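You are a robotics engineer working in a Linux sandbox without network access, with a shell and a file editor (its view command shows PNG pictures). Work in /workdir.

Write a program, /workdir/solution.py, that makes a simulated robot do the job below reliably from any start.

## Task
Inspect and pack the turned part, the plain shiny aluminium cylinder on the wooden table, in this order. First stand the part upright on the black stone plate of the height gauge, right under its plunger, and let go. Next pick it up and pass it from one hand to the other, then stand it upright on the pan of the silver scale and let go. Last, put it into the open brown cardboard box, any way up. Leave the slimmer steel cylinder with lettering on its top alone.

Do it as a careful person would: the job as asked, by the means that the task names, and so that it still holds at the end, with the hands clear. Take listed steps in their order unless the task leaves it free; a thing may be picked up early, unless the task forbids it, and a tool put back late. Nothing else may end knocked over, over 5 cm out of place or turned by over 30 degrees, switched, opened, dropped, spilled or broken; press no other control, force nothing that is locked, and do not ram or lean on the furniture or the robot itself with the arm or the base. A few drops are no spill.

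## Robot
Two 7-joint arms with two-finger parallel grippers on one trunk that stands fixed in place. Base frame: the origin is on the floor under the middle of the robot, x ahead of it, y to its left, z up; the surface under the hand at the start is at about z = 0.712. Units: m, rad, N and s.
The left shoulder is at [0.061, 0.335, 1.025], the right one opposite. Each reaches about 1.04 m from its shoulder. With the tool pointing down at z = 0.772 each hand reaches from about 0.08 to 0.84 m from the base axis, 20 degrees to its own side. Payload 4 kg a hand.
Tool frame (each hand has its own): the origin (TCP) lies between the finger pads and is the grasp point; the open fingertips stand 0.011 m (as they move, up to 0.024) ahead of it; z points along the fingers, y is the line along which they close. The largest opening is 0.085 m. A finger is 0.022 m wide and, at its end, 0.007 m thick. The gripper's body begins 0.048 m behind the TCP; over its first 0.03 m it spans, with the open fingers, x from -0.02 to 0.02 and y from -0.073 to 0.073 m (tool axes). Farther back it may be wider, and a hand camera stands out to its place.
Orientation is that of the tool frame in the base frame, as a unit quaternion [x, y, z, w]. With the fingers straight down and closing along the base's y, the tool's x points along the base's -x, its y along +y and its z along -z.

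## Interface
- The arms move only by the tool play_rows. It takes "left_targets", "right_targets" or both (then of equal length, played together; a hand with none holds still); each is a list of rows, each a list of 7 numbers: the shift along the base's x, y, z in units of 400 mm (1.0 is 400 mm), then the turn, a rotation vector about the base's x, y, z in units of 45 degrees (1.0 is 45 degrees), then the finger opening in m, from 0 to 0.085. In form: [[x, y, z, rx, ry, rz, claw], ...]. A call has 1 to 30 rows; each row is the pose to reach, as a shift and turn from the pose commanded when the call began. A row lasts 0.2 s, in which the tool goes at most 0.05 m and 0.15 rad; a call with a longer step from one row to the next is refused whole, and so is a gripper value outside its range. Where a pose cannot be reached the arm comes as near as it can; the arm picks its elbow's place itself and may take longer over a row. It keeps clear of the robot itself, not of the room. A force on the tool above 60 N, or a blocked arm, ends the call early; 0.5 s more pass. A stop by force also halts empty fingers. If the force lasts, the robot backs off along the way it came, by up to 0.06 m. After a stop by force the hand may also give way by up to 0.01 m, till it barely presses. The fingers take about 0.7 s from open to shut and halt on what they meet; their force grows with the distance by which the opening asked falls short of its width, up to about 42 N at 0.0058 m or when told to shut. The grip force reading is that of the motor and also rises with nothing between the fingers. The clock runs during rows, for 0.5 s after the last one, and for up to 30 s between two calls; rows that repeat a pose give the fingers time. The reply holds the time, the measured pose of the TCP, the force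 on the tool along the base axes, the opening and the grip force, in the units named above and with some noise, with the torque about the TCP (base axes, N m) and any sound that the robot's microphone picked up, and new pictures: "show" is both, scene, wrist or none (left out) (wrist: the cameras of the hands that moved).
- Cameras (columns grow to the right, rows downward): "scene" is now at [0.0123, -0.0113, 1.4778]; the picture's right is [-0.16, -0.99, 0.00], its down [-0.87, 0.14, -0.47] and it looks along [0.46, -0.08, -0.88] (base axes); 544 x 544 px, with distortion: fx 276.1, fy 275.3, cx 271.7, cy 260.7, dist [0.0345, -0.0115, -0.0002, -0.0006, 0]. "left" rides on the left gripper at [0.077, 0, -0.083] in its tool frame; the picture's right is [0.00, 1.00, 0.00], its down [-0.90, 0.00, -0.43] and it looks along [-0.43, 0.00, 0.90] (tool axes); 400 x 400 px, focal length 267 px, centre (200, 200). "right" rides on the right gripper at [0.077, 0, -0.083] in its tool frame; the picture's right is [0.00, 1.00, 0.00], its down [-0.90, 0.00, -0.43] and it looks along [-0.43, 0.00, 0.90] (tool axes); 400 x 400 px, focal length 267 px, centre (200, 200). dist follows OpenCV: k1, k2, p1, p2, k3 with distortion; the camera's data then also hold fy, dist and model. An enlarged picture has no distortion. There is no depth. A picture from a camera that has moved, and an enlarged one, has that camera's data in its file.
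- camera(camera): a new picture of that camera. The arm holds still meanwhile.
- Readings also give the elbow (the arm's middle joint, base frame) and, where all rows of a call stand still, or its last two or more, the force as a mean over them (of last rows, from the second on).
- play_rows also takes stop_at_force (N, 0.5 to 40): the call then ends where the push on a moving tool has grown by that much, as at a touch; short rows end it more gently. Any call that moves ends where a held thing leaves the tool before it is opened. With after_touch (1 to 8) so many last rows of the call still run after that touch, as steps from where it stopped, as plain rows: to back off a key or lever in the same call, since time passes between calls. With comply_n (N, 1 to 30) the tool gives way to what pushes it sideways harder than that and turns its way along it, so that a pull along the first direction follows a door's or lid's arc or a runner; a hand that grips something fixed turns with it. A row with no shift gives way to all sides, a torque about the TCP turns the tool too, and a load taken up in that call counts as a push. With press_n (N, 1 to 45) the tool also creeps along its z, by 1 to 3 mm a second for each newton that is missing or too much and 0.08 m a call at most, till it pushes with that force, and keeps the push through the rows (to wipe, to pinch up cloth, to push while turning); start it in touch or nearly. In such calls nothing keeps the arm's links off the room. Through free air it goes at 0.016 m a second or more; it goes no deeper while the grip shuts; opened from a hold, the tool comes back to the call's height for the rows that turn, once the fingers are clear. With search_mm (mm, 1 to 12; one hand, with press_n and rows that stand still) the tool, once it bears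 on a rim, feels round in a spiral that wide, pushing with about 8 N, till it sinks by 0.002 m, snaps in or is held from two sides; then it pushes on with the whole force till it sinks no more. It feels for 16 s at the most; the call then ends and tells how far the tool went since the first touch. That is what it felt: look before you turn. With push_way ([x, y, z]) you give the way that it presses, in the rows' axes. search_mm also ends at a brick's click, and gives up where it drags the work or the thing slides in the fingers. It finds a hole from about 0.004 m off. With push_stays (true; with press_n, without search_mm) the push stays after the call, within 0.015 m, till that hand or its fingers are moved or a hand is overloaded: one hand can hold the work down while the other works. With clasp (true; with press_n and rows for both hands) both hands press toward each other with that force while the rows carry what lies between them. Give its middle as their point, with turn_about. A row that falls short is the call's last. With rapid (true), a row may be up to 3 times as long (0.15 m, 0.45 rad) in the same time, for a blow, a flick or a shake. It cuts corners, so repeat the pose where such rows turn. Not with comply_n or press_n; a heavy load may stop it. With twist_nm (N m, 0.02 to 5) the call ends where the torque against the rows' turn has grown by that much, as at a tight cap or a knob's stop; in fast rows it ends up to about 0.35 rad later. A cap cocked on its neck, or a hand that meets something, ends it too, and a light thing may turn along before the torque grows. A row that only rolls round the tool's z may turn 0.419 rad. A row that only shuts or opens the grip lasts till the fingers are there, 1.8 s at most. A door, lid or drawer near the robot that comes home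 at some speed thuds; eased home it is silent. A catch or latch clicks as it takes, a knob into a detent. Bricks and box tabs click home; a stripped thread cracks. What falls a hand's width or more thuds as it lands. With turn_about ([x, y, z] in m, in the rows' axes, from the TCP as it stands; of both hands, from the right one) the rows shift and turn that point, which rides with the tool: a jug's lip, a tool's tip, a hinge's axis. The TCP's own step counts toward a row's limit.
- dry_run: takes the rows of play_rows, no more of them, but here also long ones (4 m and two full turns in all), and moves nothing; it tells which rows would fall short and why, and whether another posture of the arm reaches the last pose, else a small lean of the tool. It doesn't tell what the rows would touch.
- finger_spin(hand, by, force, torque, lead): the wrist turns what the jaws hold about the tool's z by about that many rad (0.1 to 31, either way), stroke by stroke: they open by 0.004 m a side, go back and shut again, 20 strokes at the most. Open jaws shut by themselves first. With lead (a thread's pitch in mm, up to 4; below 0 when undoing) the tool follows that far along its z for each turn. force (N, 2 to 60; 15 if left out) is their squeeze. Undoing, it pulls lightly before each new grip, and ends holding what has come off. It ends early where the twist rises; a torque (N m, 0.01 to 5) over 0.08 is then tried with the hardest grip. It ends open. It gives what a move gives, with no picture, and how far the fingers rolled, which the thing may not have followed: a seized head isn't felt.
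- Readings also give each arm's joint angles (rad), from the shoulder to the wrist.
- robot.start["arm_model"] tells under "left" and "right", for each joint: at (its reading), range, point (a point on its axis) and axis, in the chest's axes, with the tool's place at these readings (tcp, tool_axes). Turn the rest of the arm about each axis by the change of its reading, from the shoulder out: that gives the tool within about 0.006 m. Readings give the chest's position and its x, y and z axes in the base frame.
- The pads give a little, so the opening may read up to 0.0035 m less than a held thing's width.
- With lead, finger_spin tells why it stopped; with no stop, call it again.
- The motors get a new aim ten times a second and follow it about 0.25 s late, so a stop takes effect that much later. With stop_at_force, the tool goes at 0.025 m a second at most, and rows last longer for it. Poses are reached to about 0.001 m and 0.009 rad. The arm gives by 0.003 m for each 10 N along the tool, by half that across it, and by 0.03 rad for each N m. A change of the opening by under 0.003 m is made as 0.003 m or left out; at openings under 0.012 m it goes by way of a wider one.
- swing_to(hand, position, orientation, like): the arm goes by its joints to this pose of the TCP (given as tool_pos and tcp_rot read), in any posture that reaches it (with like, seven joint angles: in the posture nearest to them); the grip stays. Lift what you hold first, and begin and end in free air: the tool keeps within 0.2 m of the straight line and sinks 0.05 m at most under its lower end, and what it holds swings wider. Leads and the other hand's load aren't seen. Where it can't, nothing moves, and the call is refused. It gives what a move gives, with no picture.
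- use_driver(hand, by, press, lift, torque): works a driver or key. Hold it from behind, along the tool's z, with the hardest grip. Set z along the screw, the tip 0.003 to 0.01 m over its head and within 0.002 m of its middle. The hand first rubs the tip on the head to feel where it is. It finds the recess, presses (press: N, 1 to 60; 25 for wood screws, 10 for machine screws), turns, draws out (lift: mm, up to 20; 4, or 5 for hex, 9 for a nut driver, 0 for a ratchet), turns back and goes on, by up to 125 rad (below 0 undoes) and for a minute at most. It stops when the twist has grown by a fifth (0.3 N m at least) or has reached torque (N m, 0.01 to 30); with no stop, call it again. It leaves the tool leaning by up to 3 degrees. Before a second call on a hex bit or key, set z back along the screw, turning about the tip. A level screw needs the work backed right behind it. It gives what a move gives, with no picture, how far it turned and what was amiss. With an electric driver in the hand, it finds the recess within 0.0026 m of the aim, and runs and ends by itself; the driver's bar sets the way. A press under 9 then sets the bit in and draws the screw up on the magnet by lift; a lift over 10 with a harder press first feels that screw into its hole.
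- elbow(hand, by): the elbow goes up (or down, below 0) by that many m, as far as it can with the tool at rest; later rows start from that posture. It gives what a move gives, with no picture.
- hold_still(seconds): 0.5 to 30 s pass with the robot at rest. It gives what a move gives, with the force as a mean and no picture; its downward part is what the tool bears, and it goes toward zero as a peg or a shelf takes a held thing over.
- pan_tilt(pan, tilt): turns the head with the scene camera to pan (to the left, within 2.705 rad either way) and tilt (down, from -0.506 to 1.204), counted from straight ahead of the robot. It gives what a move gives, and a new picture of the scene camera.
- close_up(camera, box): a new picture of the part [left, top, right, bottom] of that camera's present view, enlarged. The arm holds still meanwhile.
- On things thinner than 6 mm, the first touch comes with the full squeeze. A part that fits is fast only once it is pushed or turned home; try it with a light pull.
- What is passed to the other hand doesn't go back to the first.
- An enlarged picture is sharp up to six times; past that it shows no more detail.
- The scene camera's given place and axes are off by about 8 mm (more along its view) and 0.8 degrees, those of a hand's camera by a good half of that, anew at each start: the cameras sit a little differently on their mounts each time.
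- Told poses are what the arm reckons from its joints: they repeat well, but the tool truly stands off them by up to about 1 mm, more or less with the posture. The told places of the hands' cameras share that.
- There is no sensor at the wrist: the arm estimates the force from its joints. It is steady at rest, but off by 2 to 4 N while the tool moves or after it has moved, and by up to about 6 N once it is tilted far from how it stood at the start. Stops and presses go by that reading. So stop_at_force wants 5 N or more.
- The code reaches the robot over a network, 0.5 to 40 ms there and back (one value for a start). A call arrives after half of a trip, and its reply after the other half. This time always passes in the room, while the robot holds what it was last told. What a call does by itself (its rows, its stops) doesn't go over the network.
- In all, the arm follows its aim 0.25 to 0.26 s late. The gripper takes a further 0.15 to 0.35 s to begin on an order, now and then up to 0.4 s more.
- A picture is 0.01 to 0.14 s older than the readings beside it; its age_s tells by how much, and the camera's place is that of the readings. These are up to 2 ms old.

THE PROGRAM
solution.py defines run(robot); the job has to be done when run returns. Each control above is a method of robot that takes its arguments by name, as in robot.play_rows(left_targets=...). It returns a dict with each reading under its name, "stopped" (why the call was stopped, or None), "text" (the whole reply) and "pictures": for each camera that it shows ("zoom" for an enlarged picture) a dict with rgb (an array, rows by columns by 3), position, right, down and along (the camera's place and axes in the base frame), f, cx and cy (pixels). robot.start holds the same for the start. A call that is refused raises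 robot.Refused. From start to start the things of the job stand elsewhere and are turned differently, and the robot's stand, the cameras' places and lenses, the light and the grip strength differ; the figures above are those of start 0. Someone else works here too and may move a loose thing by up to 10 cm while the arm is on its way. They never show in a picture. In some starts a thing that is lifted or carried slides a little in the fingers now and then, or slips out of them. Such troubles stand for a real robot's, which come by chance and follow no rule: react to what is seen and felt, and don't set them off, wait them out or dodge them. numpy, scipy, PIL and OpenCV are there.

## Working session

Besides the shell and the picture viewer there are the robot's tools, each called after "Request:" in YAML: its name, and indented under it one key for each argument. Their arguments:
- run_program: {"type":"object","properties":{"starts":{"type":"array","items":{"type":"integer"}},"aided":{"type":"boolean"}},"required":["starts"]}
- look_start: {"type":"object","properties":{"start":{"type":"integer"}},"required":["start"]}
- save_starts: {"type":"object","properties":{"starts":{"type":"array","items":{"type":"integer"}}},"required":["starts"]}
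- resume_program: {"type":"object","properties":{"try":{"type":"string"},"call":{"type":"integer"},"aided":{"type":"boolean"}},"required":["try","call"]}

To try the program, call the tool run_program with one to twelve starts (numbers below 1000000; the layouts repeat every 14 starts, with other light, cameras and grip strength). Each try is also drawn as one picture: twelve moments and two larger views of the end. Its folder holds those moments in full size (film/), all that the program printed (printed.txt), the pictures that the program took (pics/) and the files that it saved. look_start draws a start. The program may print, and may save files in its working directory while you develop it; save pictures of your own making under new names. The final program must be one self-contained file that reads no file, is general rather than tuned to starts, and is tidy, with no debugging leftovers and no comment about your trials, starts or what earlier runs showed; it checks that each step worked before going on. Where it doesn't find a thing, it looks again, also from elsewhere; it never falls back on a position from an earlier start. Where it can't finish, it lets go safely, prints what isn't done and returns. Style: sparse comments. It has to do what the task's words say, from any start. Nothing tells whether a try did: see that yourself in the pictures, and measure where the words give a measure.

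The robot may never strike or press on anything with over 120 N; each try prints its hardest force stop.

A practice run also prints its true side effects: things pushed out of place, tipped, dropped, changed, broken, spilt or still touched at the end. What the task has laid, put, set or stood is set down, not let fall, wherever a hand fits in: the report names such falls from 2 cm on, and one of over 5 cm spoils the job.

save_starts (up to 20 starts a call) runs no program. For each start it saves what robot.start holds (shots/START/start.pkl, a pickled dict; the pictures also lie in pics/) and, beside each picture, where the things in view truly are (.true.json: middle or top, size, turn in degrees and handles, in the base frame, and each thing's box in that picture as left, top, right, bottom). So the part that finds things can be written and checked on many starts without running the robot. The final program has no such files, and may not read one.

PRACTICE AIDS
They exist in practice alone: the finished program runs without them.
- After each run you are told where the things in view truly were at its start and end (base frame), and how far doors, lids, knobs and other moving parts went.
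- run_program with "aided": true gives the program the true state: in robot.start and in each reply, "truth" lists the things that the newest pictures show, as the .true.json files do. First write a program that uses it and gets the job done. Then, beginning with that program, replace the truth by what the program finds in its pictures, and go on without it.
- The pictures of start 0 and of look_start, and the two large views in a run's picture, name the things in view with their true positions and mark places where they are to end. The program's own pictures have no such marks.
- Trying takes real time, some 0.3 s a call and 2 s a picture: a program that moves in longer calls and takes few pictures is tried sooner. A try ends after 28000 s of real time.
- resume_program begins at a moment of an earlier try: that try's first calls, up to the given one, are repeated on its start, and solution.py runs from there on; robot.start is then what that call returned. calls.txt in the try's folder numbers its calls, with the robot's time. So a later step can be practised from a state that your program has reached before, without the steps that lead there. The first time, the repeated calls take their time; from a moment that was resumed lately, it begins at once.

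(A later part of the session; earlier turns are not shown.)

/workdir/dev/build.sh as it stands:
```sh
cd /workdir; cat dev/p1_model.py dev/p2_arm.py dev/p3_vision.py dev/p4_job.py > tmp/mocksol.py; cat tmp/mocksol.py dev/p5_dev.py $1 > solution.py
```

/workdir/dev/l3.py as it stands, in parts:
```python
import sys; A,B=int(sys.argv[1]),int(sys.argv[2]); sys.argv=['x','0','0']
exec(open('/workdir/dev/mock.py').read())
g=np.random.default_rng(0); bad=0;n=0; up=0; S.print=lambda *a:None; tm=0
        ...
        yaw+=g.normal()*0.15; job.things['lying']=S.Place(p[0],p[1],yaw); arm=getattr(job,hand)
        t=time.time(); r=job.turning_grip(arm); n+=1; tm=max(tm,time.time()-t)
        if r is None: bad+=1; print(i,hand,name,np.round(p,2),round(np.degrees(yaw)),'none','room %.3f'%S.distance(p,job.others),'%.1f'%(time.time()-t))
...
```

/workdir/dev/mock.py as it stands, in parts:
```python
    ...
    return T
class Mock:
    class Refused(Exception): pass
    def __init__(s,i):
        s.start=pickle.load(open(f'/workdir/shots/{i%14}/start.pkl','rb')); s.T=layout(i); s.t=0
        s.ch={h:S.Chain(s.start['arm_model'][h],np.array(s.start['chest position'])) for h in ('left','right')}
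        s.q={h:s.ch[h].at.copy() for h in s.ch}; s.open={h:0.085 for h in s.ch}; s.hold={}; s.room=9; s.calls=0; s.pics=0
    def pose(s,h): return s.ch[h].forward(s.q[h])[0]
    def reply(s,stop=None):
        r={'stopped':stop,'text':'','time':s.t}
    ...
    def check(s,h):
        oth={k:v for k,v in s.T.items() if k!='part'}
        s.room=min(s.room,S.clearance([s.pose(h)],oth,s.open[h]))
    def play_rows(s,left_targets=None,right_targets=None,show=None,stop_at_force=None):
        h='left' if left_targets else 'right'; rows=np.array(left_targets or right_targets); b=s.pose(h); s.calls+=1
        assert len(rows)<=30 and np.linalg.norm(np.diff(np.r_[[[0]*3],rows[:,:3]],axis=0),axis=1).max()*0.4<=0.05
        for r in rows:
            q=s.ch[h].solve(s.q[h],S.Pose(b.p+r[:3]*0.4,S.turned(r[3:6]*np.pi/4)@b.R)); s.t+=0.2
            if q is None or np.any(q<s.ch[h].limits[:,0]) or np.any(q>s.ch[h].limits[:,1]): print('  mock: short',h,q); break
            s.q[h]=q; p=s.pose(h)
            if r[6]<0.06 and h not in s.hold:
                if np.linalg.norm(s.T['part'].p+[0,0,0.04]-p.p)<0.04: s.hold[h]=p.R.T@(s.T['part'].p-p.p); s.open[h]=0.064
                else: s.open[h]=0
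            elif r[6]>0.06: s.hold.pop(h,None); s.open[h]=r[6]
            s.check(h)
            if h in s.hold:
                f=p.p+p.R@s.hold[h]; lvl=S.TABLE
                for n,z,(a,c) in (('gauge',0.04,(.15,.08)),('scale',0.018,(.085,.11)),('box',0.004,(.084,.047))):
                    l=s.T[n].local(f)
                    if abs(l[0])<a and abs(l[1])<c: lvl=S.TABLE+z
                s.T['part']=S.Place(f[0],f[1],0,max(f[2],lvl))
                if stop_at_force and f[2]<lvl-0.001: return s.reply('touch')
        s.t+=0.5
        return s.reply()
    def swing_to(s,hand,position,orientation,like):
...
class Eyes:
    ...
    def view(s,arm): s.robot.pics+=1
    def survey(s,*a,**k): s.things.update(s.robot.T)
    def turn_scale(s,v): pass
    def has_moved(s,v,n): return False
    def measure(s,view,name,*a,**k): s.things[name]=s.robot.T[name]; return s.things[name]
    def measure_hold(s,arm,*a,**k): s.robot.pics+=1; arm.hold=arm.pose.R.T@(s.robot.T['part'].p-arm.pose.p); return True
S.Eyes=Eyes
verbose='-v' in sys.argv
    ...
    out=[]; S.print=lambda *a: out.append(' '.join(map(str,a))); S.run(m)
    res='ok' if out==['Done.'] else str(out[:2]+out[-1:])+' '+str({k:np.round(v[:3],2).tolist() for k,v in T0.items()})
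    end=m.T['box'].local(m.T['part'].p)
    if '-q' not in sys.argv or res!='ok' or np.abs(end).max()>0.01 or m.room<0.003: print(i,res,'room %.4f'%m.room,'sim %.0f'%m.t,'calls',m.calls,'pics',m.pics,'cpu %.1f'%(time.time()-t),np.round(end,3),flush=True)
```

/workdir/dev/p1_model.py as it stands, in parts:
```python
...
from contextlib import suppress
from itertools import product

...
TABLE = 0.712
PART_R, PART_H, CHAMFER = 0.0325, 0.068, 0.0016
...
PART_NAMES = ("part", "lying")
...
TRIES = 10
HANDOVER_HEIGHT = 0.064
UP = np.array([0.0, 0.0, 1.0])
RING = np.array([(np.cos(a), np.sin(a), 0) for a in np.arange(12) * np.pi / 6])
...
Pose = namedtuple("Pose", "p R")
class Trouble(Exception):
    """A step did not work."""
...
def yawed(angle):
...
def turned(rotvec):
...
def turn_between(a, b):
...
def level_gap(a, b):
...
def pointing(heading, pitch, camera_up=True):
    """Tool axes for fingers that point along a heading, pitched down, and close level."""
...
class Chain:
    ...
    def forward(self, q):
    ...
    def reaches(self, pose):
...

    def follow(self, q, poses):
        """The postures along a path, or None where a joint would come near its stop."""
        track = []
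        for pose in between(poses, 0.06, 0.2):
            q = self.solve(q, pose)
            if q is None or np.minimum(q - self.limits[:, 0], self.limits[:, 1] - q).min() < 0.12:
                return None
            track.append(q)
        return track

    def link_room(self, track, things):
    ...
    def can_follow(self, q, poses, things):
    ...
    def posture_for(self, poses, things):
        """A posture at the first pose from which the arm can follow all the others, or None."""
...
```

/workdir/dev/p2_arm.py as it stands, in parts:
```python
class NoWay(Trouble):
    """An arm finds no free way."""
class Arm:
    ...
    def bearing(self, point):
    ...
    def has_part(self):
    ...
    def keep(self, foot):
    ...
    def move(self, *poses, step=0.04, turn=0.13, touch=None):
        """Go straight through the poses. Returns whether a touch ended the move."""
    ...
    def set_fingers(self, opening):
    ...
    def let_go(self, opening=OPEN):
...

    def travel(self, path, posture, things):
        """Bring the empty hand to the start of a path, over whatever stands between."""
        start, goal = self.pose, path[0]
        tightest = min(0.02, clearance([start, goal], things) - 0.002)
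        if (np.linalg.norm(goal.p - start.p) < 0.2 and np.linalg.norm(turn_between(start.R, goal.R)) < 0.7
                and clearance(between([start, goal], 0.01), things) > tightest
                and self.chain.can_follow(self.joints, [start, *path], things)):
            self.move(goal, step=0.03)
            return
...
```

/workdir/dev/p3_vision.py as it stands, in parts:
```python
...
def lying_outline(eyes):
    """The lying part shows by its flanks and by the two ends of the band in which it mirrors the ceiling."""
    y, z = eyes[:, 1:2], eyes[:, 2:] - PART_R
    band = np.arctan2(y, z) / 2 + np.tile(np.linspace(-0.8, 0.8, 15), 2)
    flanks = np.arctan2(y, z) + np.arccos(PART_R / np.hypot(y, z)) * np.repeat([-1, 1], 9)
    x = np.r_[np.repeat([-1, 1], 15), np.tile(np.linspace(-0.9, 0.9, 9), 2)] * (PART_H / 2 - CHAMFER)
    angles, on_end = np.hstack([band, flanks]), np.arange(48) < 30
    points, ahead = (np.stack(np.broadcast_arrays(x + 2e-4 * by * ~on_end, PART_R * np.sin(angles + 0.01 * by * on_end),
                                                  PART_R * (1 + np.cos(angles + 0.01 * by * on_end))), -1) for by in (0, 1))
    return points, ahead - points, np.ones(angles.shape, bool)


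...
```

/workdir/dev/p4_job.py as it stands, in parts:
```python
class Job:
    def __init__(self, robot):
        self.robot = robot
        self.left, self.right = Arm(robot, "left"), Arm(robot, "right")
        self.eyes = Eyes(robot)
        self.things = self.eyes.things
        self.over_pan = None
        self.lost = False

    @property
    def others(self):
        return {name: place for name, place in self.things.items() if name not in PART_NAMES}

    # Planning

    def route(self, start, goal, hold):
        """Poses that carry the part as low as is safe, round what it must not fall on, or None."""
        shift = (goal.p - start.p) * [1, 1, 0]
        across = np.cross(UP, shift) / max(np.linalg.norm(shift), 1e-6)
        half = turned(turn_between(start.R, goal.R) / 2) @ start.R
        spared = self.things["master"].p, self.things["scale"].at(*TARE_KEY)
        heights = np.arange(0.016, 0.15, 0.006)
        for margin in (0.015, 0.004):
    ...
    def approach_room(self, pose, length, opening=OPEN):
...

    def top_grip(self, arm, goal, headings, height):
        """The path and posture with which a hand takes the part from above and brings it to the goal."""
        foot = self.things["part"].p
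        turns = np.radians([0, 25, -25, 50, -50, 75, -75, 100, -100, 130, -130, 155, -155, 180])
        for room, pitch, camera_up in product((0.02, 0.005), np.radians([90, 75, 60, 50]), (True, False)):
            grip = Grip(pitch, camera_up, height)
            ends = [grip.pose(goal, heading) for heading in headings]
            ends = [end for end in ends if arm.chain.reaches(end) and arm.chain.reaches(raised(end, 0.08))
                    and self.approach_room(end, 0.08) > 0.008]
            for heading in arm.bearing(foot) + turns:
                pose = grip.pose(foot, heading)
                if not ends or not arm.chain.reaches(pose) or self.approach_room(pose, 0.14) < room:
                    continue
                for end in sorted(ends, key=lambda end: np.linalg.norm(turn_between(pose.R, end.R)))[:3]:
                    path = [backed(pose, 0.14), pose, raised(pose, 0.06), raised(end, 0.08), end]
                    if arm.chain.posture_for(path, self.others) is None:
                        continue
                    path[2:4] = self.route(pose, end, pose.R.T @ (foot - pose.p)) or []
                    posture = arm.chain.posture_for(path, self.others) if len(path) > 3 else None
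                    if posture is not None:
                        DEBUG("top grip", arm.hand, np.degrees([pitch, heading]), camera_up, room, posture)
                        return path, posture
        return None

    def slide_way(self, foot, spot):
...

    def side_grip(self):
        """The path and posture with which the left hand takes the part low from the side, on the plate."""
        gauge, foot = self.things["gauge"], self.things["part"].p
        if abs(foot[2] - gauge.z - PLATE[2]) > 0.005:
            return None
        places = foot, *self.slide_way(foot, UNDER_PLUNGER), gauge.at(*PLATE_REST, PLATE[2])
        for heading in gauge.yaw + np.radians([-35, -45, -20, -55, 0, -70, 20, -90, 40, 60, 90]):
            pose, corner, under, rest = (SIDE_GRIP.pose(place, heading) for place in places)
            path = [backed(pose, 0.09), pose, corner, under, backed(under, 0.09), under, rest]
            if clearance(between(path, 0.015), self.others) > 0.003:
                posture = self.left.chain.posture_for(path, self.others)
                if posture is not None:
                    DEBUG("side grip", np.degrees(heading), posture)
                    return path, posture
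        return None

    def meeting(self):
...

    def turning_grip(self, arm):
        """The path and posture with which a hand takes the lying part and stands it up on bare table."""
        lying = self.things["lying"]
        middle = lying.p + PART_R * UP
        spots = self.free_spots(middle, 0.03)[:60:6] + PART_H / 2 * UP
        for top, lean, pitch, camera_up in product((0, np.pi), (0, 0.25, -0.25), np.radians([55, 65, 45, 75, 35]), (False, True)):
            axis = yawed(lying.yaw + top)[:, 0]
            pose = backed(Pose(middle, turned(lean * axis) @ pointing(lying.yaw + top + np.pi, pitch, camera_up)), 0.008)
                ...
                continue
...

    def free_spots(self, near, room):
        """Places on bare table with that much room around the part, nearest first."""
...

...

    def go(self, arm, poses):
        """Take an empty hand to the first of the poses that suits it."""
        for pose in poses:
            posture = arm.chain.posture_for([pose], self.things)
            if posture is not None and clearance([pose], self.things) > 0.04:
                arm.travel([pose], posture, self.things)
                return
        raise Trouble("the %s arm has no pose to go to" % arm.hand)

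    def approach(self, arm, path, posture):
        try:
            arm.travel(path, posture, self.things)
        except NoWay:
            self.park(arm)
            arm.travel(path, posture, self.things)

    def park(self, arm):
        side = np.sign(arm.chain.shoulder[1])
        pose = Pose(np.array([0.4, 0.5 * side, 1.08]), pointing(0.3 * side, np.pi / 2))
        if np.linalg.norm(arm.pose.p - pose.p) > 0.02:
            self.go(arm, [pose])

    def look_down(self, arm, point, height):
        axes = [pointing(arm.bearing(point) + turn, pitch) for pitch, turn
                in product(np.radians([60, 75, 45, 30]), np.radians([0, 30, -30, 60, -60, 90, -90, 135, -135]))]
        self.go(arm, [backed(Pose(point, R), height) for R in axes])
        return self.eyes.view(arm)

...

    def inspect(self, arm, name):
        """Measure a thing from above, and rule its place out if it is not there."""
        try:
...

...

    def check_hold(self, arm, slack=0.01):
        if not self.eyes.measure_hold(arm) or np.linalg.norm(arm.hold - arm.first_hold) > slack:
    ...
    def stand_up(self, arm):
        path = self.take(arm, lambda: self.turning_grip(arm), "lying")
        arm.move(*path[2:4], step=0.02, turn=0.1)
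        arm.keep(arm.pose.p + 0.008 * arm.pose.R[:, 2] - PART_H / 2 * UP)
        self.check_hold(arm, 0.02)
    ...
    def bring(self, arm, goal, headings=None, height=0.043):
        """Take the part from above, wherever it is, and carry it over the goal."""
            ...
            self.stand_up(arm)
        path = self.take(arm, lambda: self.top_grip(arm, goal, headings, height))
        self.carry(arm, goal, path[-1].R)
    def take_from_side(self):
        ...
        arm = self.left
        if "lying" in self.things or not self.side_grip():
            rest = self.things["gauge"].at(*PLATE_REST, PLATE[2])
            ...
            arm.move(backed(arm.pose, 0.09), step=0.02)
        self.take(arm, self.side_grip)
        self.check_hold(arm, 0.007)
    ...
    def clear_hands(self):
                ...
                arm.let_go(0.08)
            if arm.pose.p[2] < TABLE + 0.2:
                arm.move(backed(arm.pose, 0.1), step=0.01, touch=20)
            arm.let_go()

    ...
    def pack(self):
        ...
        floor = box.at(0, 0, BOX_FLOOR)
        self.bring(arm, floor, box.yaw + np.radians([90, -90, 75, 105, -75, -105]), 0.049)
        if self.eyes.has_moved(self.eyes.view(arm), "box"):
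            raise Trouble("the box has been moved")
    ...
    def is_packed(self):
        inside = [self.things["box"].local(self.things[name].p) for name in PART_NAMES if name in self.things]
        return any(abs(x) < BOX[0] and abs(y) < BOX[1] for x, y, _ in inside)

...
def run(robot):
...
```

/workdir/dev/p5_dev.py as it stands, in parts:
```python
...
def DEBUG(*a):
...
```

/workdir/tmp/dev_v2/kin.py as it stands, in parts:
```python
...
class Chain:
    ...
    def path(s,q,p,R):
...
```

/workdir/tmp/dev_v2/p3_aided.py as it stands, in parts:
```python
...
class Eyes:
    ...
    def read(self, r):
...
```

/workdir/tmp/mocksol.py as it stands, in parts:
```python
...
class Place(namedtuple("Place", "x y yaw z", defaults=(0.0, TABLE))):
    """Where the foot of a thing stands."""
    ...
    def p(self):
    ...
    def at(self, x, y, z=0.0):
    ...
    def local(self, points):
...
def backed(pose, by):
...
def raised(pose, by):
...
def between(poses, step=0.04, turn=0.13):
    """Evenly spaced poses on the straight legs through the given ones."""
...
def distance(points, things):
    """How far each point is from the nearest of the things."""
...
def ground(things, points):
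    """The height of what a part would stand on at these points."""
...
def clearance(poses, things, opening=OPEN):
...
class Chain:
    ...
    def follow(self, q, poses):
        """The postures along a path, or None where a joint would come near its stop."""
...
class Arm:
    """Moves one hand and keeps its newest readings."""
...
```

View /workdir/tmp/a.png

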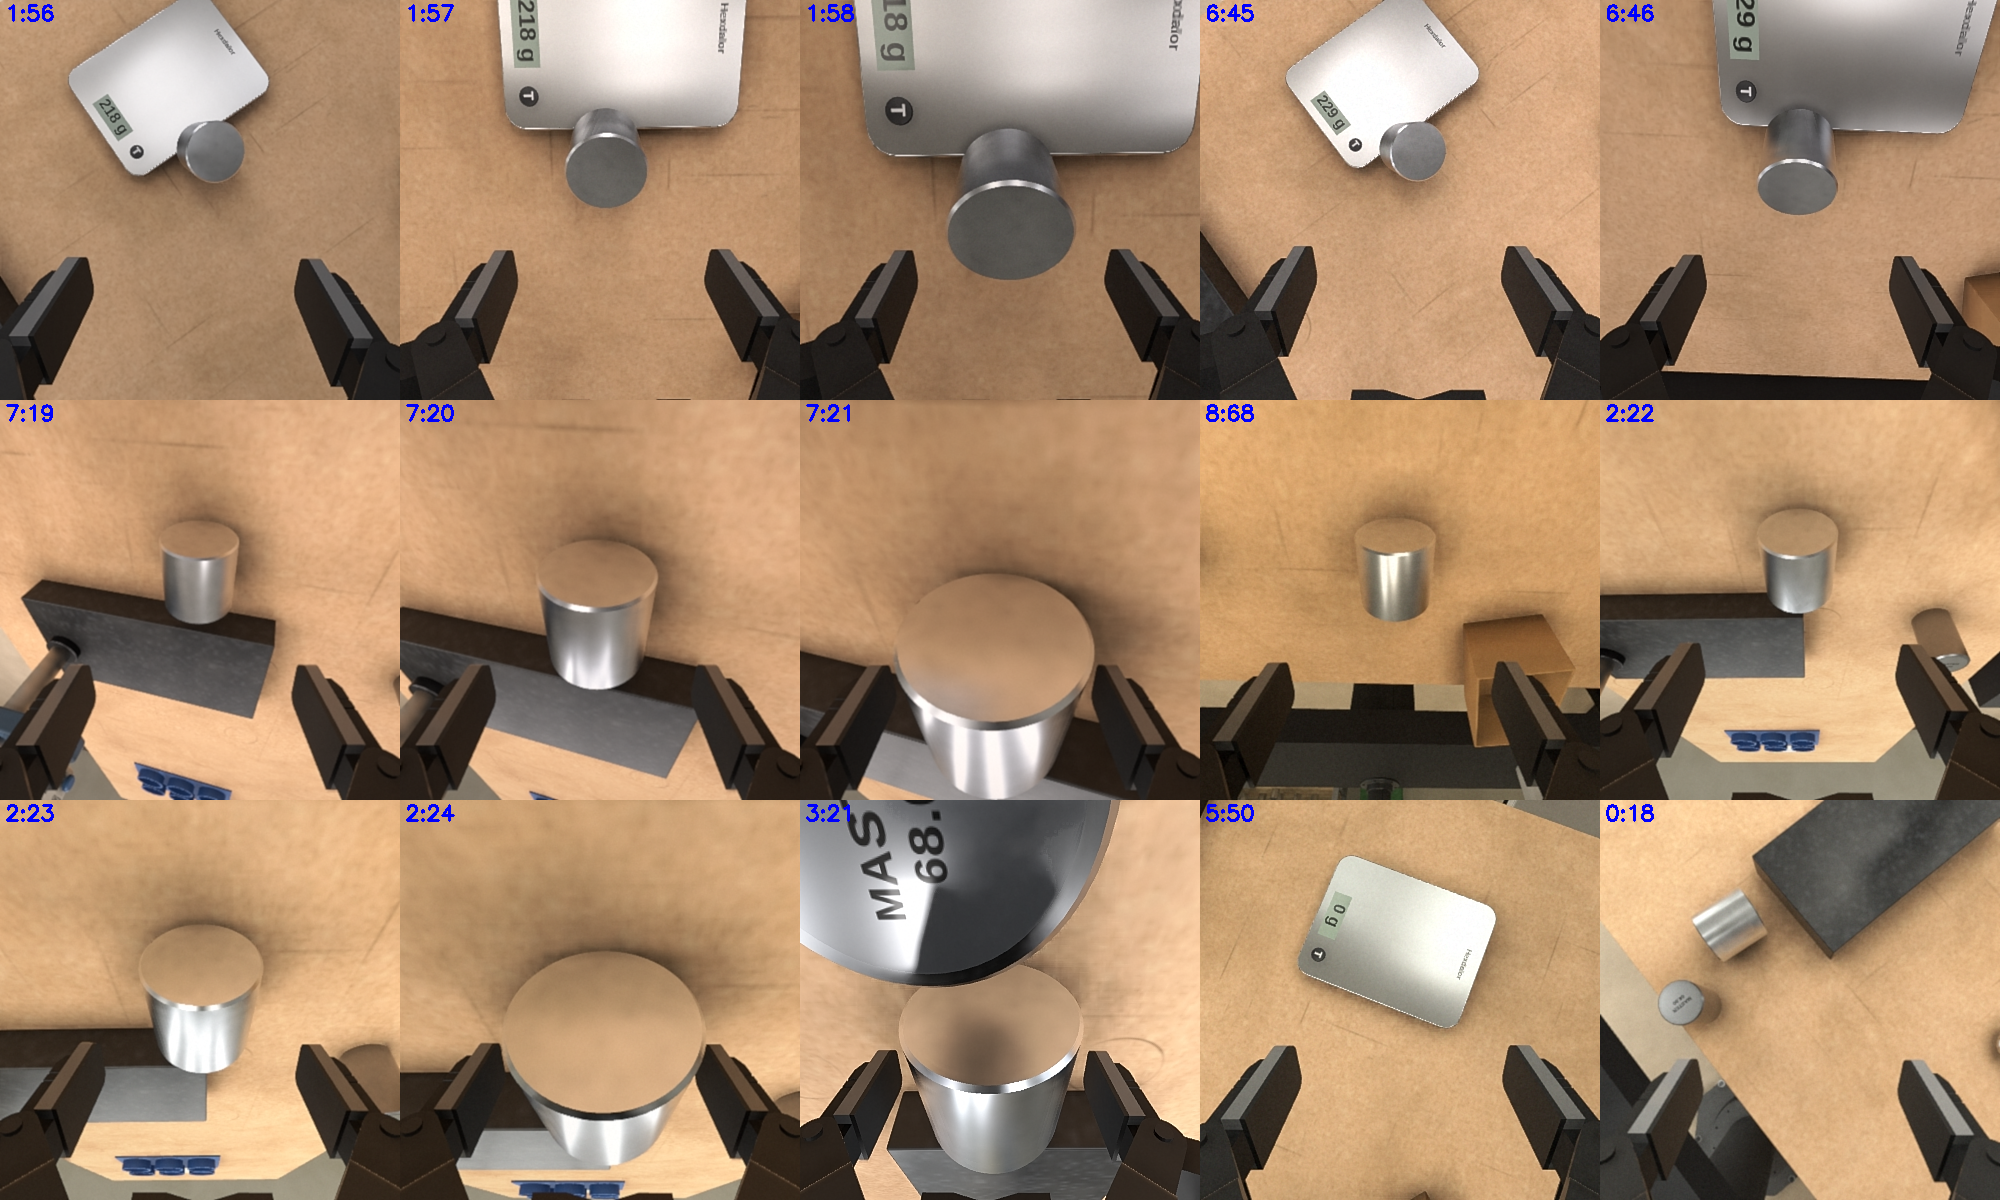

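```bash
cd /workdir; python3 - <<'EOF'
s=open('dev/mock.py').read()
a=s.index("            if r[6]<0.06 and h not in s.hold:"); b=s.index("        s.t+=0.5\n")
s=s[:a]+'''            nm='part' if 'part' in s.T else 'lying'
            if r[6]<0.06 and h not in s.hold:
                c=s.T[nm].p+[0,0,0.034]
                if np.linalg.norm(c-p.p)<0.04: s.hold[h]=p.R.T@(c-p.p); s.open[h]=0.064; s.T['part']=s.T.pop(nm)
                else: s.open[h]=0
            elif r[6]>0.06: s.hold.pop(h,None); s.open[h]=r[6]
            s.check(h)
            if h in s.hold:
                f=p.p+p.R@s.hold[h]-[0,0,0.034]; lvl=S.ground(s.T,f)
                s.T['part']=S.Place(f[0],f[1],0,max(f[2],lvl))
                if stop_at_force and f[2]<lvl-0.001: return s.reply('touch')
                if s.drop and len(s.hold)==1 and f[2]>lvl+0.005 and s.drop(s,h,f): s.hold.pop(h); s.open[h]=0; return s.reply('the held thing left the tool')
'''+s[b:]
s=s.replace("s.calls=0; s.pics=0","s.calls=0; s.pics=0; s.drop=dropper(i) if '-d' in sys.argv else None; s.drops=[]")
s=s.replace("class Mock:",'''def dropper(i):
    g=np.random.default_rng(i+1000); left=[2]
    def drop(s,h,f):
        if not left[0]: return False
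        for name,size in (('gauge',S.PLATE),('scale',S.SCALE),('box',S.BOX)):
            q=s.T[name].local(f); d=np.array(size[:2])-np.abs(q[:2])
            if -0.03<d.min()<0 and g.random()<0.35:
                ax=d.argmin(); way=np.zeros(2); way[ax]=np.sign(q[ax]); p=s.T[name].at(*(q[:2]+(0.065+d.min())*way))
                if S.distance(p,{k:v for k,v in s.T.items() if k!='part'})<0.05: return False
                del s.T['part']; s.T['lying']=S.Place(p[0],p[1],s.T[name].yaw+np.arctan2(way[1],way[0])+0.15*g.normal()); left[0]-=1; s.drops.append((h,name)); return True
        if g.random()<0.03 and np.ptp(S.ground(s.T,f+0.035*S.RING))==0 and f[2]-S.ground(s.T,f)<0.06:
            s.T['part']=S.Place(f[0],f[1],0,S.ground(s.T,f)); left[0]-=1; s.drops.append((h,'flat')); return True
        return False
    return drop
class Mock:''')
s=s.replace("oth={k:v for k,v in s.T.items() if k!='part'}\n        s.room","oth={k:v for k,v in s.T.items() if k not in S.PART_NAMES}\n        s.room")
s=s.replace("def survey(s,*a,**k): s.things.update(s.robot.T)","def survey(s,*a,**k): s.things.clear(); s.things.update(s.robot.T); s.things['part']=s.things.pop('lying',None) or s.things['part']")
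s=s.replace("def measure(s,view,name,*a,**k): s.things[name]=s.robot.T[name]; return s.things[name]","""def measure(s,view,name,*a,**k):
        if name in s.robot.T: s.things[name]=s.robot.T[name]; return s.things[name]
    def measure_toppled(s,view): del s.things['part']; return s.measure(view,'lying')""")
s=s.replace("res='ok' if out==['Done.'] else str(out[:2]+out[-1:])+' '","out=[o for o in out if 'slipped' not in o]; res='ok' if out==['Done.'] else str(m.drops)+str(out[:2]+out[-1:])+' '")
s=s.replace("end=m.T['box'].local(m.T['part'].p)","end=m.T['box'].local((m.T.get('part') or m.T['lying']).p)")
s=s.replace("+' '+str({k:np.round(v[:3],2).tolist() for k,v in T0.items()})","")
open('dev/mock.py','w').write(s)
EOF
(OMP_NUM_THREADS=1 python3 dev/mock.py 0 14 -d > tmp/m1.txt 2>&1 &  OMP_NUM_THREADS=1 python3 dev/mock.py 14 28 -d > tmp/m2.txt 2>&1; wait); cat tmp/m1.txt tmp/m2.txt | cut -c1-250 | grep -v "mock: short"
```

```text
0 ok room 0.0100 sim 411 calls 173 pics 80 cpu 1.7 [ 0.    -0.     0.004]
1 ok room 0.0064 sim 386 calls 166 pics 79 cpu 2.3 [-0.    -0.     0.004]
2 ok room 0.0101 sim 350 calls 148 pics 69 cpu 1.5 [0.    0.    0.004]
3 [('left', 'gauge'), ('left', 'gauge')]['Trouble: no free way for the left arm', 'Done.', 'Done.'] room 0.0058 sim 507 calls 211 pics 95 cpu 2.6 [ 0.    -0.     0.004]
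4 ok room 0.0099 sim 376 calls 161 pics 75 cpu 2.0 [-0.    -0.     0.004]
5 ok room 0.0086 sim 357 calls 151 pics 71 cpu 1.6 [0.    0.    0.004]
6 ok room 0.0101 sim 408 calls 175 pics 81 cpu 1.7 [-0.    -0.     0.004]
7 ok room 0.0060 sim 415 calls 178 pics 82 cpu 3.2 [0.    0.    0.004]
8 ok room 0.0084 sim 422 calls 185 pics 88 cpu 1.9 [ 0.    -0.     0.004]
9 ok room 0.0101 sim 337 calls 146 pics 69 cpu 1.7 [0.    0.    0.004]
10 ok room 0.0064 sim 432 calls 187 pics 86 cpu 2.2 [-0.    -0.     0.004]
11 ok room 0.0101 sim 361 calls 149 pics 67 cpu 1.3 [0.    0.    0.004]
12 ok room 0.0065 sim 459 calls 199 pics 94 cpu 4.7 [ 0.    -0.     0.004]
13 ok room 0.0064 sim 418 calls 180 pics 86 cpu 2.1 [0.    0.    0.004]
14 ok room 0.0058 sim 469 calls 204 pics 94 cpu 2.4 [-0.     0.     0.004]
15 ok room 0.0101 sim 396 calls 167 pics 76 cpu 2.0 [-0.001  0.     0.004]
  0.64002007]
  0.64157117]
  0.64157117]
  0.64157117]
  0.64157117]
  0.64157117]
  0.64157117]
  0.64157117]
  0.64157117]
16 [('left', 'gauge')]['Trouble: no free way for the left arm', 'Trouble: the left arm fell short', 'Not done: the part was not passed to the other hand, nor stood on the scale, nor put into the box'] room 0.0101 sim 184 calls 95 pics 26 cpu 0.9 [-0.
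17 ok room 0.0069 sim 406 calls 175 pics 81 cpu 1.9 [-0.    -0.     0.004]
18 ok room 0.0071 sim 362 calls 153 pics 71 cpu 1.6 [-0.    -0.     0.004]
19 ok room 0.0045 sim 403 calls 177 pics 83 cpu 1.7 [0.    0.    0.004]
20 ok room 0.0101 sim 365 calls 150 pics 68 cpu 1.5 [ 0.    -0.     0.004]
21 ok room 0.0059 sim 409 calls 176 pics 82 cpu 3.3 [ 0.    -0.     0.004]
22 ok room 0.0084 sim 384 calls 167 pics 79 cpu 1.9 [0.    0.    0.004]
23 ok room 0.0064 sim 459 calls 199 pics 94 cpu 2.7 [-0.     0.     0.004]
24 ok room 0.0064 sim 467 calls 197 pics 91 cpu 2.3 [-0.     0.     0.004]
25 ok room 0.0065 sim 368 calls 153 pics 71 cpu 1.6 [ 0.    -0.     0.004]
26 ok room 0.0100 sim 405 calls 172 pics 81 cpu 4.4 [-0.     0.     0.004]
27 ok room 0.0101 sim 351 calls 149 pics 71 cpu 1.7 [-0.    -0.     0.004]
```

```bash
cd /workdir; cat > dev/l5.py <<'EOF'
import sys; I=[int(x) for x in sys.argv[1:]]; sys.argv=['x','0','0','-d']
exec(open('/workdir/dev/mock.py').read())
np.set_printoptions(precision=3,suppress=True,linewidth=200)
tr=S.Arm.travel; cnt=[0]
def travel(s,path,posture,things):
    try: return tr(s,path,posture,things)
    except S.NoWay:
        cnt[0]+=1
        if cnt[0]<=2:
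            st,go=s.pose,path[0]; print('NOWAY',s.hand,'start',st.p,st.R[:,2],s.joints,'room',S.clearance([st],things),'goal',go.p,go.R[:,2],posture,S.clearance([go],things))
            print(' limits',s.chain.limits.T, 'wrist',np.linalg.norm(S.backed(st,s.chain.lengths[2]).p-s.chain.shoulder))
            print(' up',[(bool(s.chain.follow(s.joints,[st,S.raised(st,h)])),round(S.clearance(S.between([st,S.raised(st,h)],0.02),things),3)) for h in (0.06,0.12,0.2,0.3)])
            print(' down',[(bool(s.chain.follow(posture,[go,S.raised(go,h)])),round(S.clearance(S.between([go,S.raised(go,h)],0.02),things),3)) for h in (0.06,0.12,0.2,0.3)])
        raise
S.Arm.travel=travel; S.print=lambda *a:None
import builtins
for i in I: cnt[0]=0; print('==',i); S.run(Mock(i))
EOF
OMP_NUM_THREADS=1 python3 dev/l5.py 3 16 | grep -v mock:
```

```text
== 3
NOWAY left start [0.405 0.073 0.786] [ 0.508  0.751 -0.422] [ 0.823  1.296 -0.678  1.514 -1.885 -1.874  0.123] room 0.050167320806704704 goal [0.454 0.145 0.895] [ 0. -0. -1.] [-0.088  0.608 -0.799  1.757  0.51   0.996 -0.458] 0.09899972392474361
 limits [[-3.054 -2.199 -3.054  0.035 -3.054 -2.042 -3.054]
 [ 3.054  2.199  3.054  2.531  3.054  2.042  3.054]] wrist 0.5403796873784764
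 up [(False, np.float64(0.05)), (False, np.float64(0.05)), (False, np.float64(0.05)), (False, np.float64(0.05))]
 down [(True, np.float64(0.099)), (True, np.float64(0.099)), (True, np.float64(0.099)), (True, np.float64(0.099))]
NOWAY left start [0.405 0.073 0.786] [ 0.508  0.751 -0.422] [ 0.823  1.296 -0.678  1.514 -1.885 -1.874  0.123] room 0.050167320806704704 goal [0.4  0.5  1.08] [ 0.  0. -1.] [-1.324  0.38  -1.223  1.539  0.358  1.474 -0.211] 0.3507610586720912
 limits [[-3.054 -2.199 -3.054  0.035 -3.054 -2.042 -3.054]
 [ 3.054  2.199  3.054  2.531  3.054  2.042  3.054]] wrist 0.5403796873784764
 up [(False, np.float64(0.05)), (False, np.float64(0.05)), (False, np.float64(0.05)), (False, np.float64(0.05))]
 down [(True, np.float64(0.351)), (True, np.float64(0.351)), (False, np.float64(0.351)), (False, np.float64(0.351))]
== 16
NOWAY left start [0.448 0.192 0.833] [ 0.565 -0.735 -0.375] [-0.77   1.15  -0.475  2.514  1.031 -0.92   0.666] room 0.05146640004940678 goal [0.4  0.5  1.08] [ 0.  0. -1.] [-1.324  0.38  -1.223  1.539  0.358  1.474 -0.211] 0.3510000000000001
 limits [[-3.054 -2.199 -3.054  0.035 -3.054 -2.042 -3.054]
 [ 3.054  2.199  3.054  2.531  3.054  2.042  3.054]] wrist 0.24212288709351273
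 up [(False, np.float64(0.051)), (False, np.float64(0.051)), (False, np.float64(0.051)), (False, np.float64(0.051))]
 down [(True, np.float64(0.351)), (True, np.float64(0.351)), (False, np.float64(0.351)), (False, np.float64(0.351))]
```

```bash
cd /workdir; grep -h "TROUBLE" runs/0{09,10,11,12}_*/log.txt | sed 's/ [0-9.]* [0-9.]*$//' | sort | uniq -c | sort -rn; for r in runs/010_* runs/012_*; do grep -A1 "inspect" $r/log.txt | grep "measure part" | awk -v r=$r '{print r,$0}' | grep "0.752" ; done | cut -c1-150 | head -30
```

```text
     20 TROUBLE the part is not where it was
     17 TROUBLE the left arm fell short
     13 TROUBLE dropped on purpose
      9 TROUBLE the right hand finds no grip on the part
      9 TROUBLE the right hand could not grip the part
      9 TROUBLE no free way for the left arm
      9 TROUBLE no bare table near the part
      8 TROUBLE the part slipped out of the left hand
      7 TROUBLE the part slipped out of the right hand
      6 TROUBLE the part has slid in the left hand
      5 TROUBLE the left hand could not grip the part
      3 TROUBLE the right arm fell short
      3 TROUBLE the part did not come to rest where it should
      1 TROUBLE the part has slid in the right hand
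      1 TROUBLE the left hand finds no grip on the part
runs/010_start17 measure part 0.75 [0.588  0.2355 0.     0.752 ]
runs/010_start18 measure part 0.71 [0.57   0.2155 0.     0.752 ]
```

```bash
cd /workdir; python3 - <<'EOF'
s=open('dev/p1_model.py').read()
s=s.replace('''    def follow(self, q, poses):''','''    def follow(self, q, poses, margin=0.12):''').replace("self.limits[:, 1] - q).min() < 0.12:","self.limits[:, 1] - q).min() < margin:")
s=s.replace("from itertools import product","from itertools import islice, product")
open('dev/p1_model.py','w').write(s)

s=open('dev/p2_arm.py').read()
a=s.index('    def travel(self, path, posture, things):')
s=s[:a]+'''    def ways_up(self, pose, posture, things):
        """Straight ways from a pose into free air, each as its cost, last pose and last posture."""
        ways = [(0, pose, posture)]
        tightest = min(0.02, clearance([pose], things) - 0.002)
        for rise, back, tip in product((0.06, 0.12, 0.2, 0.3), (0, 0.1), (0, 0.7)):
            end = Pose(backed(pose, back).p + rise * UP, turned(tip * np.cross(UP, pose.R[:, 2])) @ pose.R)
            track = clearance(between([pose, end], 0.02), things) > tightest and self.chain.follow(posture, [pose, end], 0)
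            if track:
                ways.append((rise + back + 0.2 * tip, end, track[-1]))
        return ways

    def travel(self, path, posture, things):
        """Bring the empty hand to the start of a path, over whatever stands between."""
        start, goal = self.pose, path[0]
        tightest = min(0.02, clearance([start, goal], things) - 0.002)
        if (np.linalg.norm(goal.p - start.p) < 0.2 and np.linalg.norm(turn_between(start.R, goal.R)) < 0.7
                and clearance(between([start, goal], 0.01), things) > tightest
                and self.chain.can_follow(self.joints, [start, *path], things)):
            self.move(goal, step=0.03)
            return
        pairs = product(self.ways_up(start, self.joints, things), self.ways_up(goal, posture, things))
        pairs = sorted(pairs, key=lambda pair: pair[0][0] + pair[1][0])
        for margin, ((rise, a, first), (_, b, last)) in product((0.05, 0.025), pairs):
            track = np.linspace(first, last, 25)
            swing = [self.chain.forward(q)[0] for q in track]
            if clearance(swing, things) < margin or self.chain.link_room(track, things) < margin:
                continue
            if rise:
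                self.move(a)
            try:
                self.reading = self.robot.swing_to(hand=self.hand, position=b.p.tolist(), like=last.tolist(),
                                                   orientation=Rotation.from_matrix(b.R).as_quat().tolist())
            except self.robot.Refused as why:
                DEBUG("refused", why)
                self.move(start)
                continue
            self.move(goal)
            return
        DEBUG("no way", start, self.joints, goal, posture, dict(things))
        raise NoWay("no free way for the %s arm" % self.hand)
'''
open('dev/p2_arm.py','w').write(s)

s=open('dev/p3_vision.py').read()
s=s.replace("np.arccos(PART_R / np.hypot(y, z))","np.arccos(PART_R / np.maximum(np.hypot(y, z), PART_R))")
open('dev/p3_vision.py','w').write(s)

s=open('dev/p4_job.py').read()
s=s.replace('''    def top_grip(self, arm, goal, headings, height):
        """The path and posture with which a hand takes the part from above and brings it to the goal."""''','''    def top_grips(self, arm, goal, headings, height):
        """Paths, with their postures, on which a hand takes the part from above and brings it to the goal."""''')
s=s.replace("            for heading in arm.bearing(foot) + turns:","            for heading in np.r_[arm.bearing(foot) + turns, headings]:")
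s=s.replace('''camera_up, room, posture)
                        return path, posture
        return None
''','''camera_up, room, posture)
                        yield path, posture
                        break
''')
s=s.replace('''    def side_grip(self):
        """The path and posture with which the left hand takes the part low from the side, on the plate."""''','''    def side_grips(self):
        """Paths, with their postures, on which the left hand takes the part low from the side, on the plate."""''')
s=s.replace('''> 0.005:
            return None
        places = foot''','''> 0.005:
            return
        places = foot''')
s=s.replace('''np.degrees(heading), posture)
                    return path, posture
        return None
''','''np.degrees(heading), posture)
                    yield path, posture
''')
a=s.index('    def turning_grip(self, arm):'); b=s.index('    def free_spots(self')
s=s[:a]+'''    def turning_grips(self, arm):
        """Paths, with their postures, on which a hand takes the lying part and stands it up on bare table."""
        lying = self.things["lying"]
        middle = lying.p + PART_R * UP
        spots = self.free_spots(middle, 0.03)[:60:6] + PART_H / 2 * UP
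        turns = np.radians([0, 30, -30, 60, -60, 90, -90, 120, -120, 150, -150])
        for top, room, lean, pitch, camera_up in product(lying.yaw + np.array([0, np.pi]), (0.012, 0.005), (0, 0.25, -0.25),
                                                         np.radians([55, 65, 45, 75, 35]), (False, True)):
            axis = yawed(top)[:, 0]
            pose = backed(Pose(middle, turned(lean * axis) @ pointing(top + np.pi, pitch, camera_up)), TURNING_BACK)
            if not arm.chain.reaches(pose) or self.approach_room(pose, 0.14) < room:
                continue
            upright = turned(np.cross(axis, UP) * np.pi / 2) @ pose.R
            for spot, turn, lift in product(spots, turns, (0.035, 0.1)):
                end = backed(Pose(spot, yawed(turn) @ upright), TURNING_BACK)
                path = [backed(pose, 0.14), pose, raised(pose, lift), raised(end, lift), end, backed(end, 0.09)]
                if (arm.chain.reaches(end) and distance(np.linspace(middle, spot, 12) + lift * UP, self.others).min() > 0.052
                        and clearance(between(path[2:]), self.others) > 0.012):
                    posture = arm.chain.posture_for(path, self.others)
                    if posture is not None:
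                        DEBUG("turning grip", top, room, lean, np.degrees([pitch, turn]), camera_up, lift, spot)
                        yield path, posture
                        break

'''+s[b:]
a=s.index('    def go(self, arm, poses):'); b=s.index('    def park(self, arm):')
s=s[:a]+'''    def go(self, arm, poses):
        """Take an empty hand to the first of the poses that it can get to."""
        for pose in poses:
            posture = arm.chain.posture_for([pose], self.things)
            if posture is not None and clearance([pose], self.things) > 0.04:
                with suppress(NoWay):
                    return arm.travel([pose], posture, self.things)
        raise NoWay("no free way for the %s arm" % arm.hand)

    def approach(self, arm, plans):
        """Take an empty hand to the start of the first planned path that it can get to. Returns that path."""
        for path, posture in islice(plans, 6):
            for by_way_of_park in (False, True):
                with suppress(NoWay):
                    if by_way_of_park:
                        self.park(arm)
                    arm.travel(path, posture, self.things)
                    return path
        raise Trouble("the %s hand finds no grip on the part" % arm.hand)

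'''+s[b:]
s=s.replace('''        pose = Pose(np.array([0.4, 0.5 * side, 1.08]), pointing(0.3 * side, np.pi / 2))
        if np.linalg.norm(arm.pose.p - pose.p) > 0.02:
            self.go(arm, [pose])
''','''        spot = np.array([0.4, 0.5 * side, 1.08])
        if np.linalg.norm(arm.pose.p - spot) > 0.02:
            self.go(arm, [Pose(spot, pointing(heading * side, np.pi / 2)) for heading in (0.3, -1.2, 1.8)])
''')
s=s.replace('''    def look_down(self, arm, point, height):
        axes = [pointing(arm.bearing(point) + turn, pitch) for pitch, turn
                in product(np.radians([60, 75, 45, 30]), np.radians([0, 30, -30, 60, -60, 90, -90, 135, -135]))]
''','''    def look_down(self, arm, point, height, pitches=(60, 75, 45, 30)):
        axes = [pointing(arm.bearing(point) + turn, pitch) for pitch, turn
                in product(np.radians(pitches), np.radians([0, 30, -30, 60, -60, 90, -90, 135, -135]))]
''')
a=s.index('    def inspect(self, arm, name):'); b=s.index('    def check_hold(self')
s=s[:a]+'''    def look_at(self, arm, name):
        """A close view of a thing from above, or from the side if it stands under the gauge's head."""
        foot = self.things[name].p
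        if name in PART_NAMES and distance(foot + 0.14 * UP, self.others) < 0.02:
            return self.look_down(arm, foot + 0.04 * UP, 0.2, (25, 35, 45))
        return self.look_down(arm, foot + 0.04 * UP, 0.24)

    def inspect(self, arm, name):
        """Measure a thing from close by, and rule its place out if it is not there."""
        try:
            view = self.look_at(arm, name)
            if not (self.eyes.measure(view, name, 0.4) or name == "part" and self.eyes.measure_toppled(view)):
                raise Trouble("the %s is not where it seemed to be" % name)
        except Trouble:
            self.eyes.ruled_out.append((name, self.things.pop(name)))
            raise
        if name == "scale":
            self.eyes.turn_scale(view)

    def look(self, arm, name):
        return self.eyes.measure(self.eyes.view(arm), name)

    def close_in(self, arm, pose, name, strict):
        """Bring the fingers round the part and shut them, steering by sight. Returns whether they hold it."""
        for back, leeway in ((0.06, 0.015), (0, 0.008), (None, 0.004)):
            before = self.things[name]
            seen = self.look(arm, name) or not strict and before
            if not seen or np.linalg.norm(seen.p - before.p) > (leeway if strict else 0.006 + leeway):
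                DEBUG("take again", seen and seen.p - before.p)
                return False
            pose = Pose(pose.p + seen.p - before.p, pose.R)
            if back is not None and arm.move(backed(pose, back), step=0.02 if back else 0.005, touch=None if back else 10):
                return False
        arm.set_fingers(0.0)
        DEBUG("grip", arm.opening, arm.reading[arm.hand + "_grasp_force"])
        if not arm.has_part():
            arm.let_go()
        return arm.has_part()

    def take(self, arm, plans, name="part"):
        """Grip the part, which may have been moved or may lean on an edge. Returns the planned path."""
        strict = name == "part"
        for _ in range(4):
            path = self.approach(arm, plans())
            if self.close_in(arm, path[1], name, strict):
                arm.keep(self.things.pop(name).p)
                return path
            arm.move(Pose(path[0].p, arm.pose.R), step=0.02)
            before = self.things[name]
            if not (self.look(arm, name) or self.eyes.measure(self.look_at(arm, name), name, 0.4)):
                raise Trouble("the part is not where it was")
            strict = strict and level_gap(self.things[name].p, before.p) > 0.008
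        raise Trouble("the %s hand could not grip the part" % arm.hand)

'''+s[b:]
s=s.replace("lambda: self.turning_grip(arm)","lambda: self.turning_grips(arm)").replace("lambda: self.top_grip(","lambda: self.top_grips(")
s=s.replace("not self.side_grip():","not any(self.side_grips()):").replace("self.take(arm, self.side_grip)","self.take(arm, self.side_grips)")
s=s.replace("arm.keep(arm.pose.p + 0.008 * arm.pose.R[:, 2] - PART_H / 2 * UP)","arm.keep(backed(arm.pose, -TURNING_BACK).p - PART_H / 2 * UP)")
s=s.replace('''            if arm.pose.p[2] < TABLE + 0.2:
                arm.move(backed(arm.pose, 0.1), step=0.01, touch=20)
''','''            feet = [self.left.foot] if self.left.hold is not None else [self.things[name].p for name in self.part_names]
            if any(np.linalg.norm(foot + 0.04 * UP - arm.pose.p) < 0.08 for foot in feet):
                arm.move(backed(arm.pose, 0.09), step=0.01, touch=20)
''')
s=s.replace('''    # Planning
''','''    @property
    def part_names(self):
        return [name for name in PART_NAMES if name in self.things]

    # Planning
''')
s=s.replace("for name in PART_NAMES if name in self.things]\n        return any(abs","for name in self.part_names]\n        return any(abs")
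s=s.replace('''        self.bring(arm, floor, box.yaw + np.radians([90, -90, 75, 105, -75, -105]), 0.049)
''','''        headings = box.yaw + np.radians([90, -90, 75, 105, -75, -105])
        # A part that has fallen in is set down afresh, unless no hand fits round it.
        if self.is_packed() and ("lying" in self.things or not any(self.top_grips(arm, floor, headings, BOX_GRIP_HEIGHT))):
            return
        self.bring(arm, floor, headings, BOX_GRIP_HEIGHT)
''')
open('dev/p4_job.py','w').write(s)
s=open('dev/p1_model.py').read()
s=s.replace("HANDOVER_HEIGHT = 0.064\n","HANDOVER_HEIGHT, BOX_GRIP_HEIGHT, TURNING_BACK = 0.064, 0.049, 0.008\n")
open('dev/p1_model.py','w').write(s)
EOF
sed -i 's/job.turning_grip(arm)/next(job.turning_grips(arm),None)/' dev/l3.py
sh dev/build.sh dev/sab2.py
(OMP_NUM_THREADS=1 python3 dev/mock.py 0 30 -d -q > tmp/m1.txt 2>&1 &  OMP_NUM_THREADS=1 python3 dev/mock.py 30 60 -d -q > tmp/m2.txt 2>&1; wait); cat tmp/m1.txt tmp/m2.txt | cut -c1-250 ;  OMP_NUM_THREADS=1 python3 dev/l3.py 0 14
```

```text
36 [('left', 'gauge')]['Trouble: the left hand finds no grip on the part', 'Trouble: the left hand finds no grip on the part', 'Not done: the part was not passed to the other hand, nor stood on the scale, nor put into the box'] room 0.0101 sim 679 ca
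53 [('left', 'flat'), ('right', 'scale')]['Trouble: the right hand finds no grip on the part', 'Trouble: the right hand finds no grip on the part', 'Not done: the part was not stood on the scale, nor put into the box'] room 0.0101 sim 744 calls 251 p
0 left gauge [0.39 0.27 0.71] 181 upside down room 0.070
2 right scale [ 0.54 -0.15  0.71] 160 upside down room 0.070
4 right scale [ 0.52 -0.26  0.71] 192 upside down room 0.066
5 left gauge [0.75 0.23 0.71] -82 upside down room 0.064
5 right box [ 0.58 -0.13  0.71] 44 upside down room 0.069
7 left gauge [ 0.6  -0.03  0.71] -85 upside down room 0.070
7 left gauge [ 0.62 -0.03  0.71] -88 upside down room 0.065
7 right scale [ 0.72 -0.1   0.71] 93 upside down room 0.068
7 right scale [ 0.56 -0.34  0.71] 174 none room 0.067 7.2
8 left gauge [0.76 0.07 0.71] -83 upside down room 0.068
8 left gauge [0.8  0.08 0.71] -77 upside down room 0.063
8 right box [ 0.59 -0.15  0.71] 20 upside down room 0.068
9 left gauge [ 0.64 -0.05  0.71] -88 upside down room 0.065
10 left gauge [ 0.62 -0.03  0.71] -79 upside down room 0.064
10 right scale [ 0.59 -0.28  0.71] 183 none room 0.069 5.1
10 right scale [ 0.59 -0.31  0.71] 170 none room 0.063 5.1
11 left gauge [0.69 0.1  0.71] -84 upside down room 0.068
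11 right box [ 0.65 -0.21  0.71] 359 upside down room 0.054
68 none 3 top up 50 max time 7.184155702590942
```

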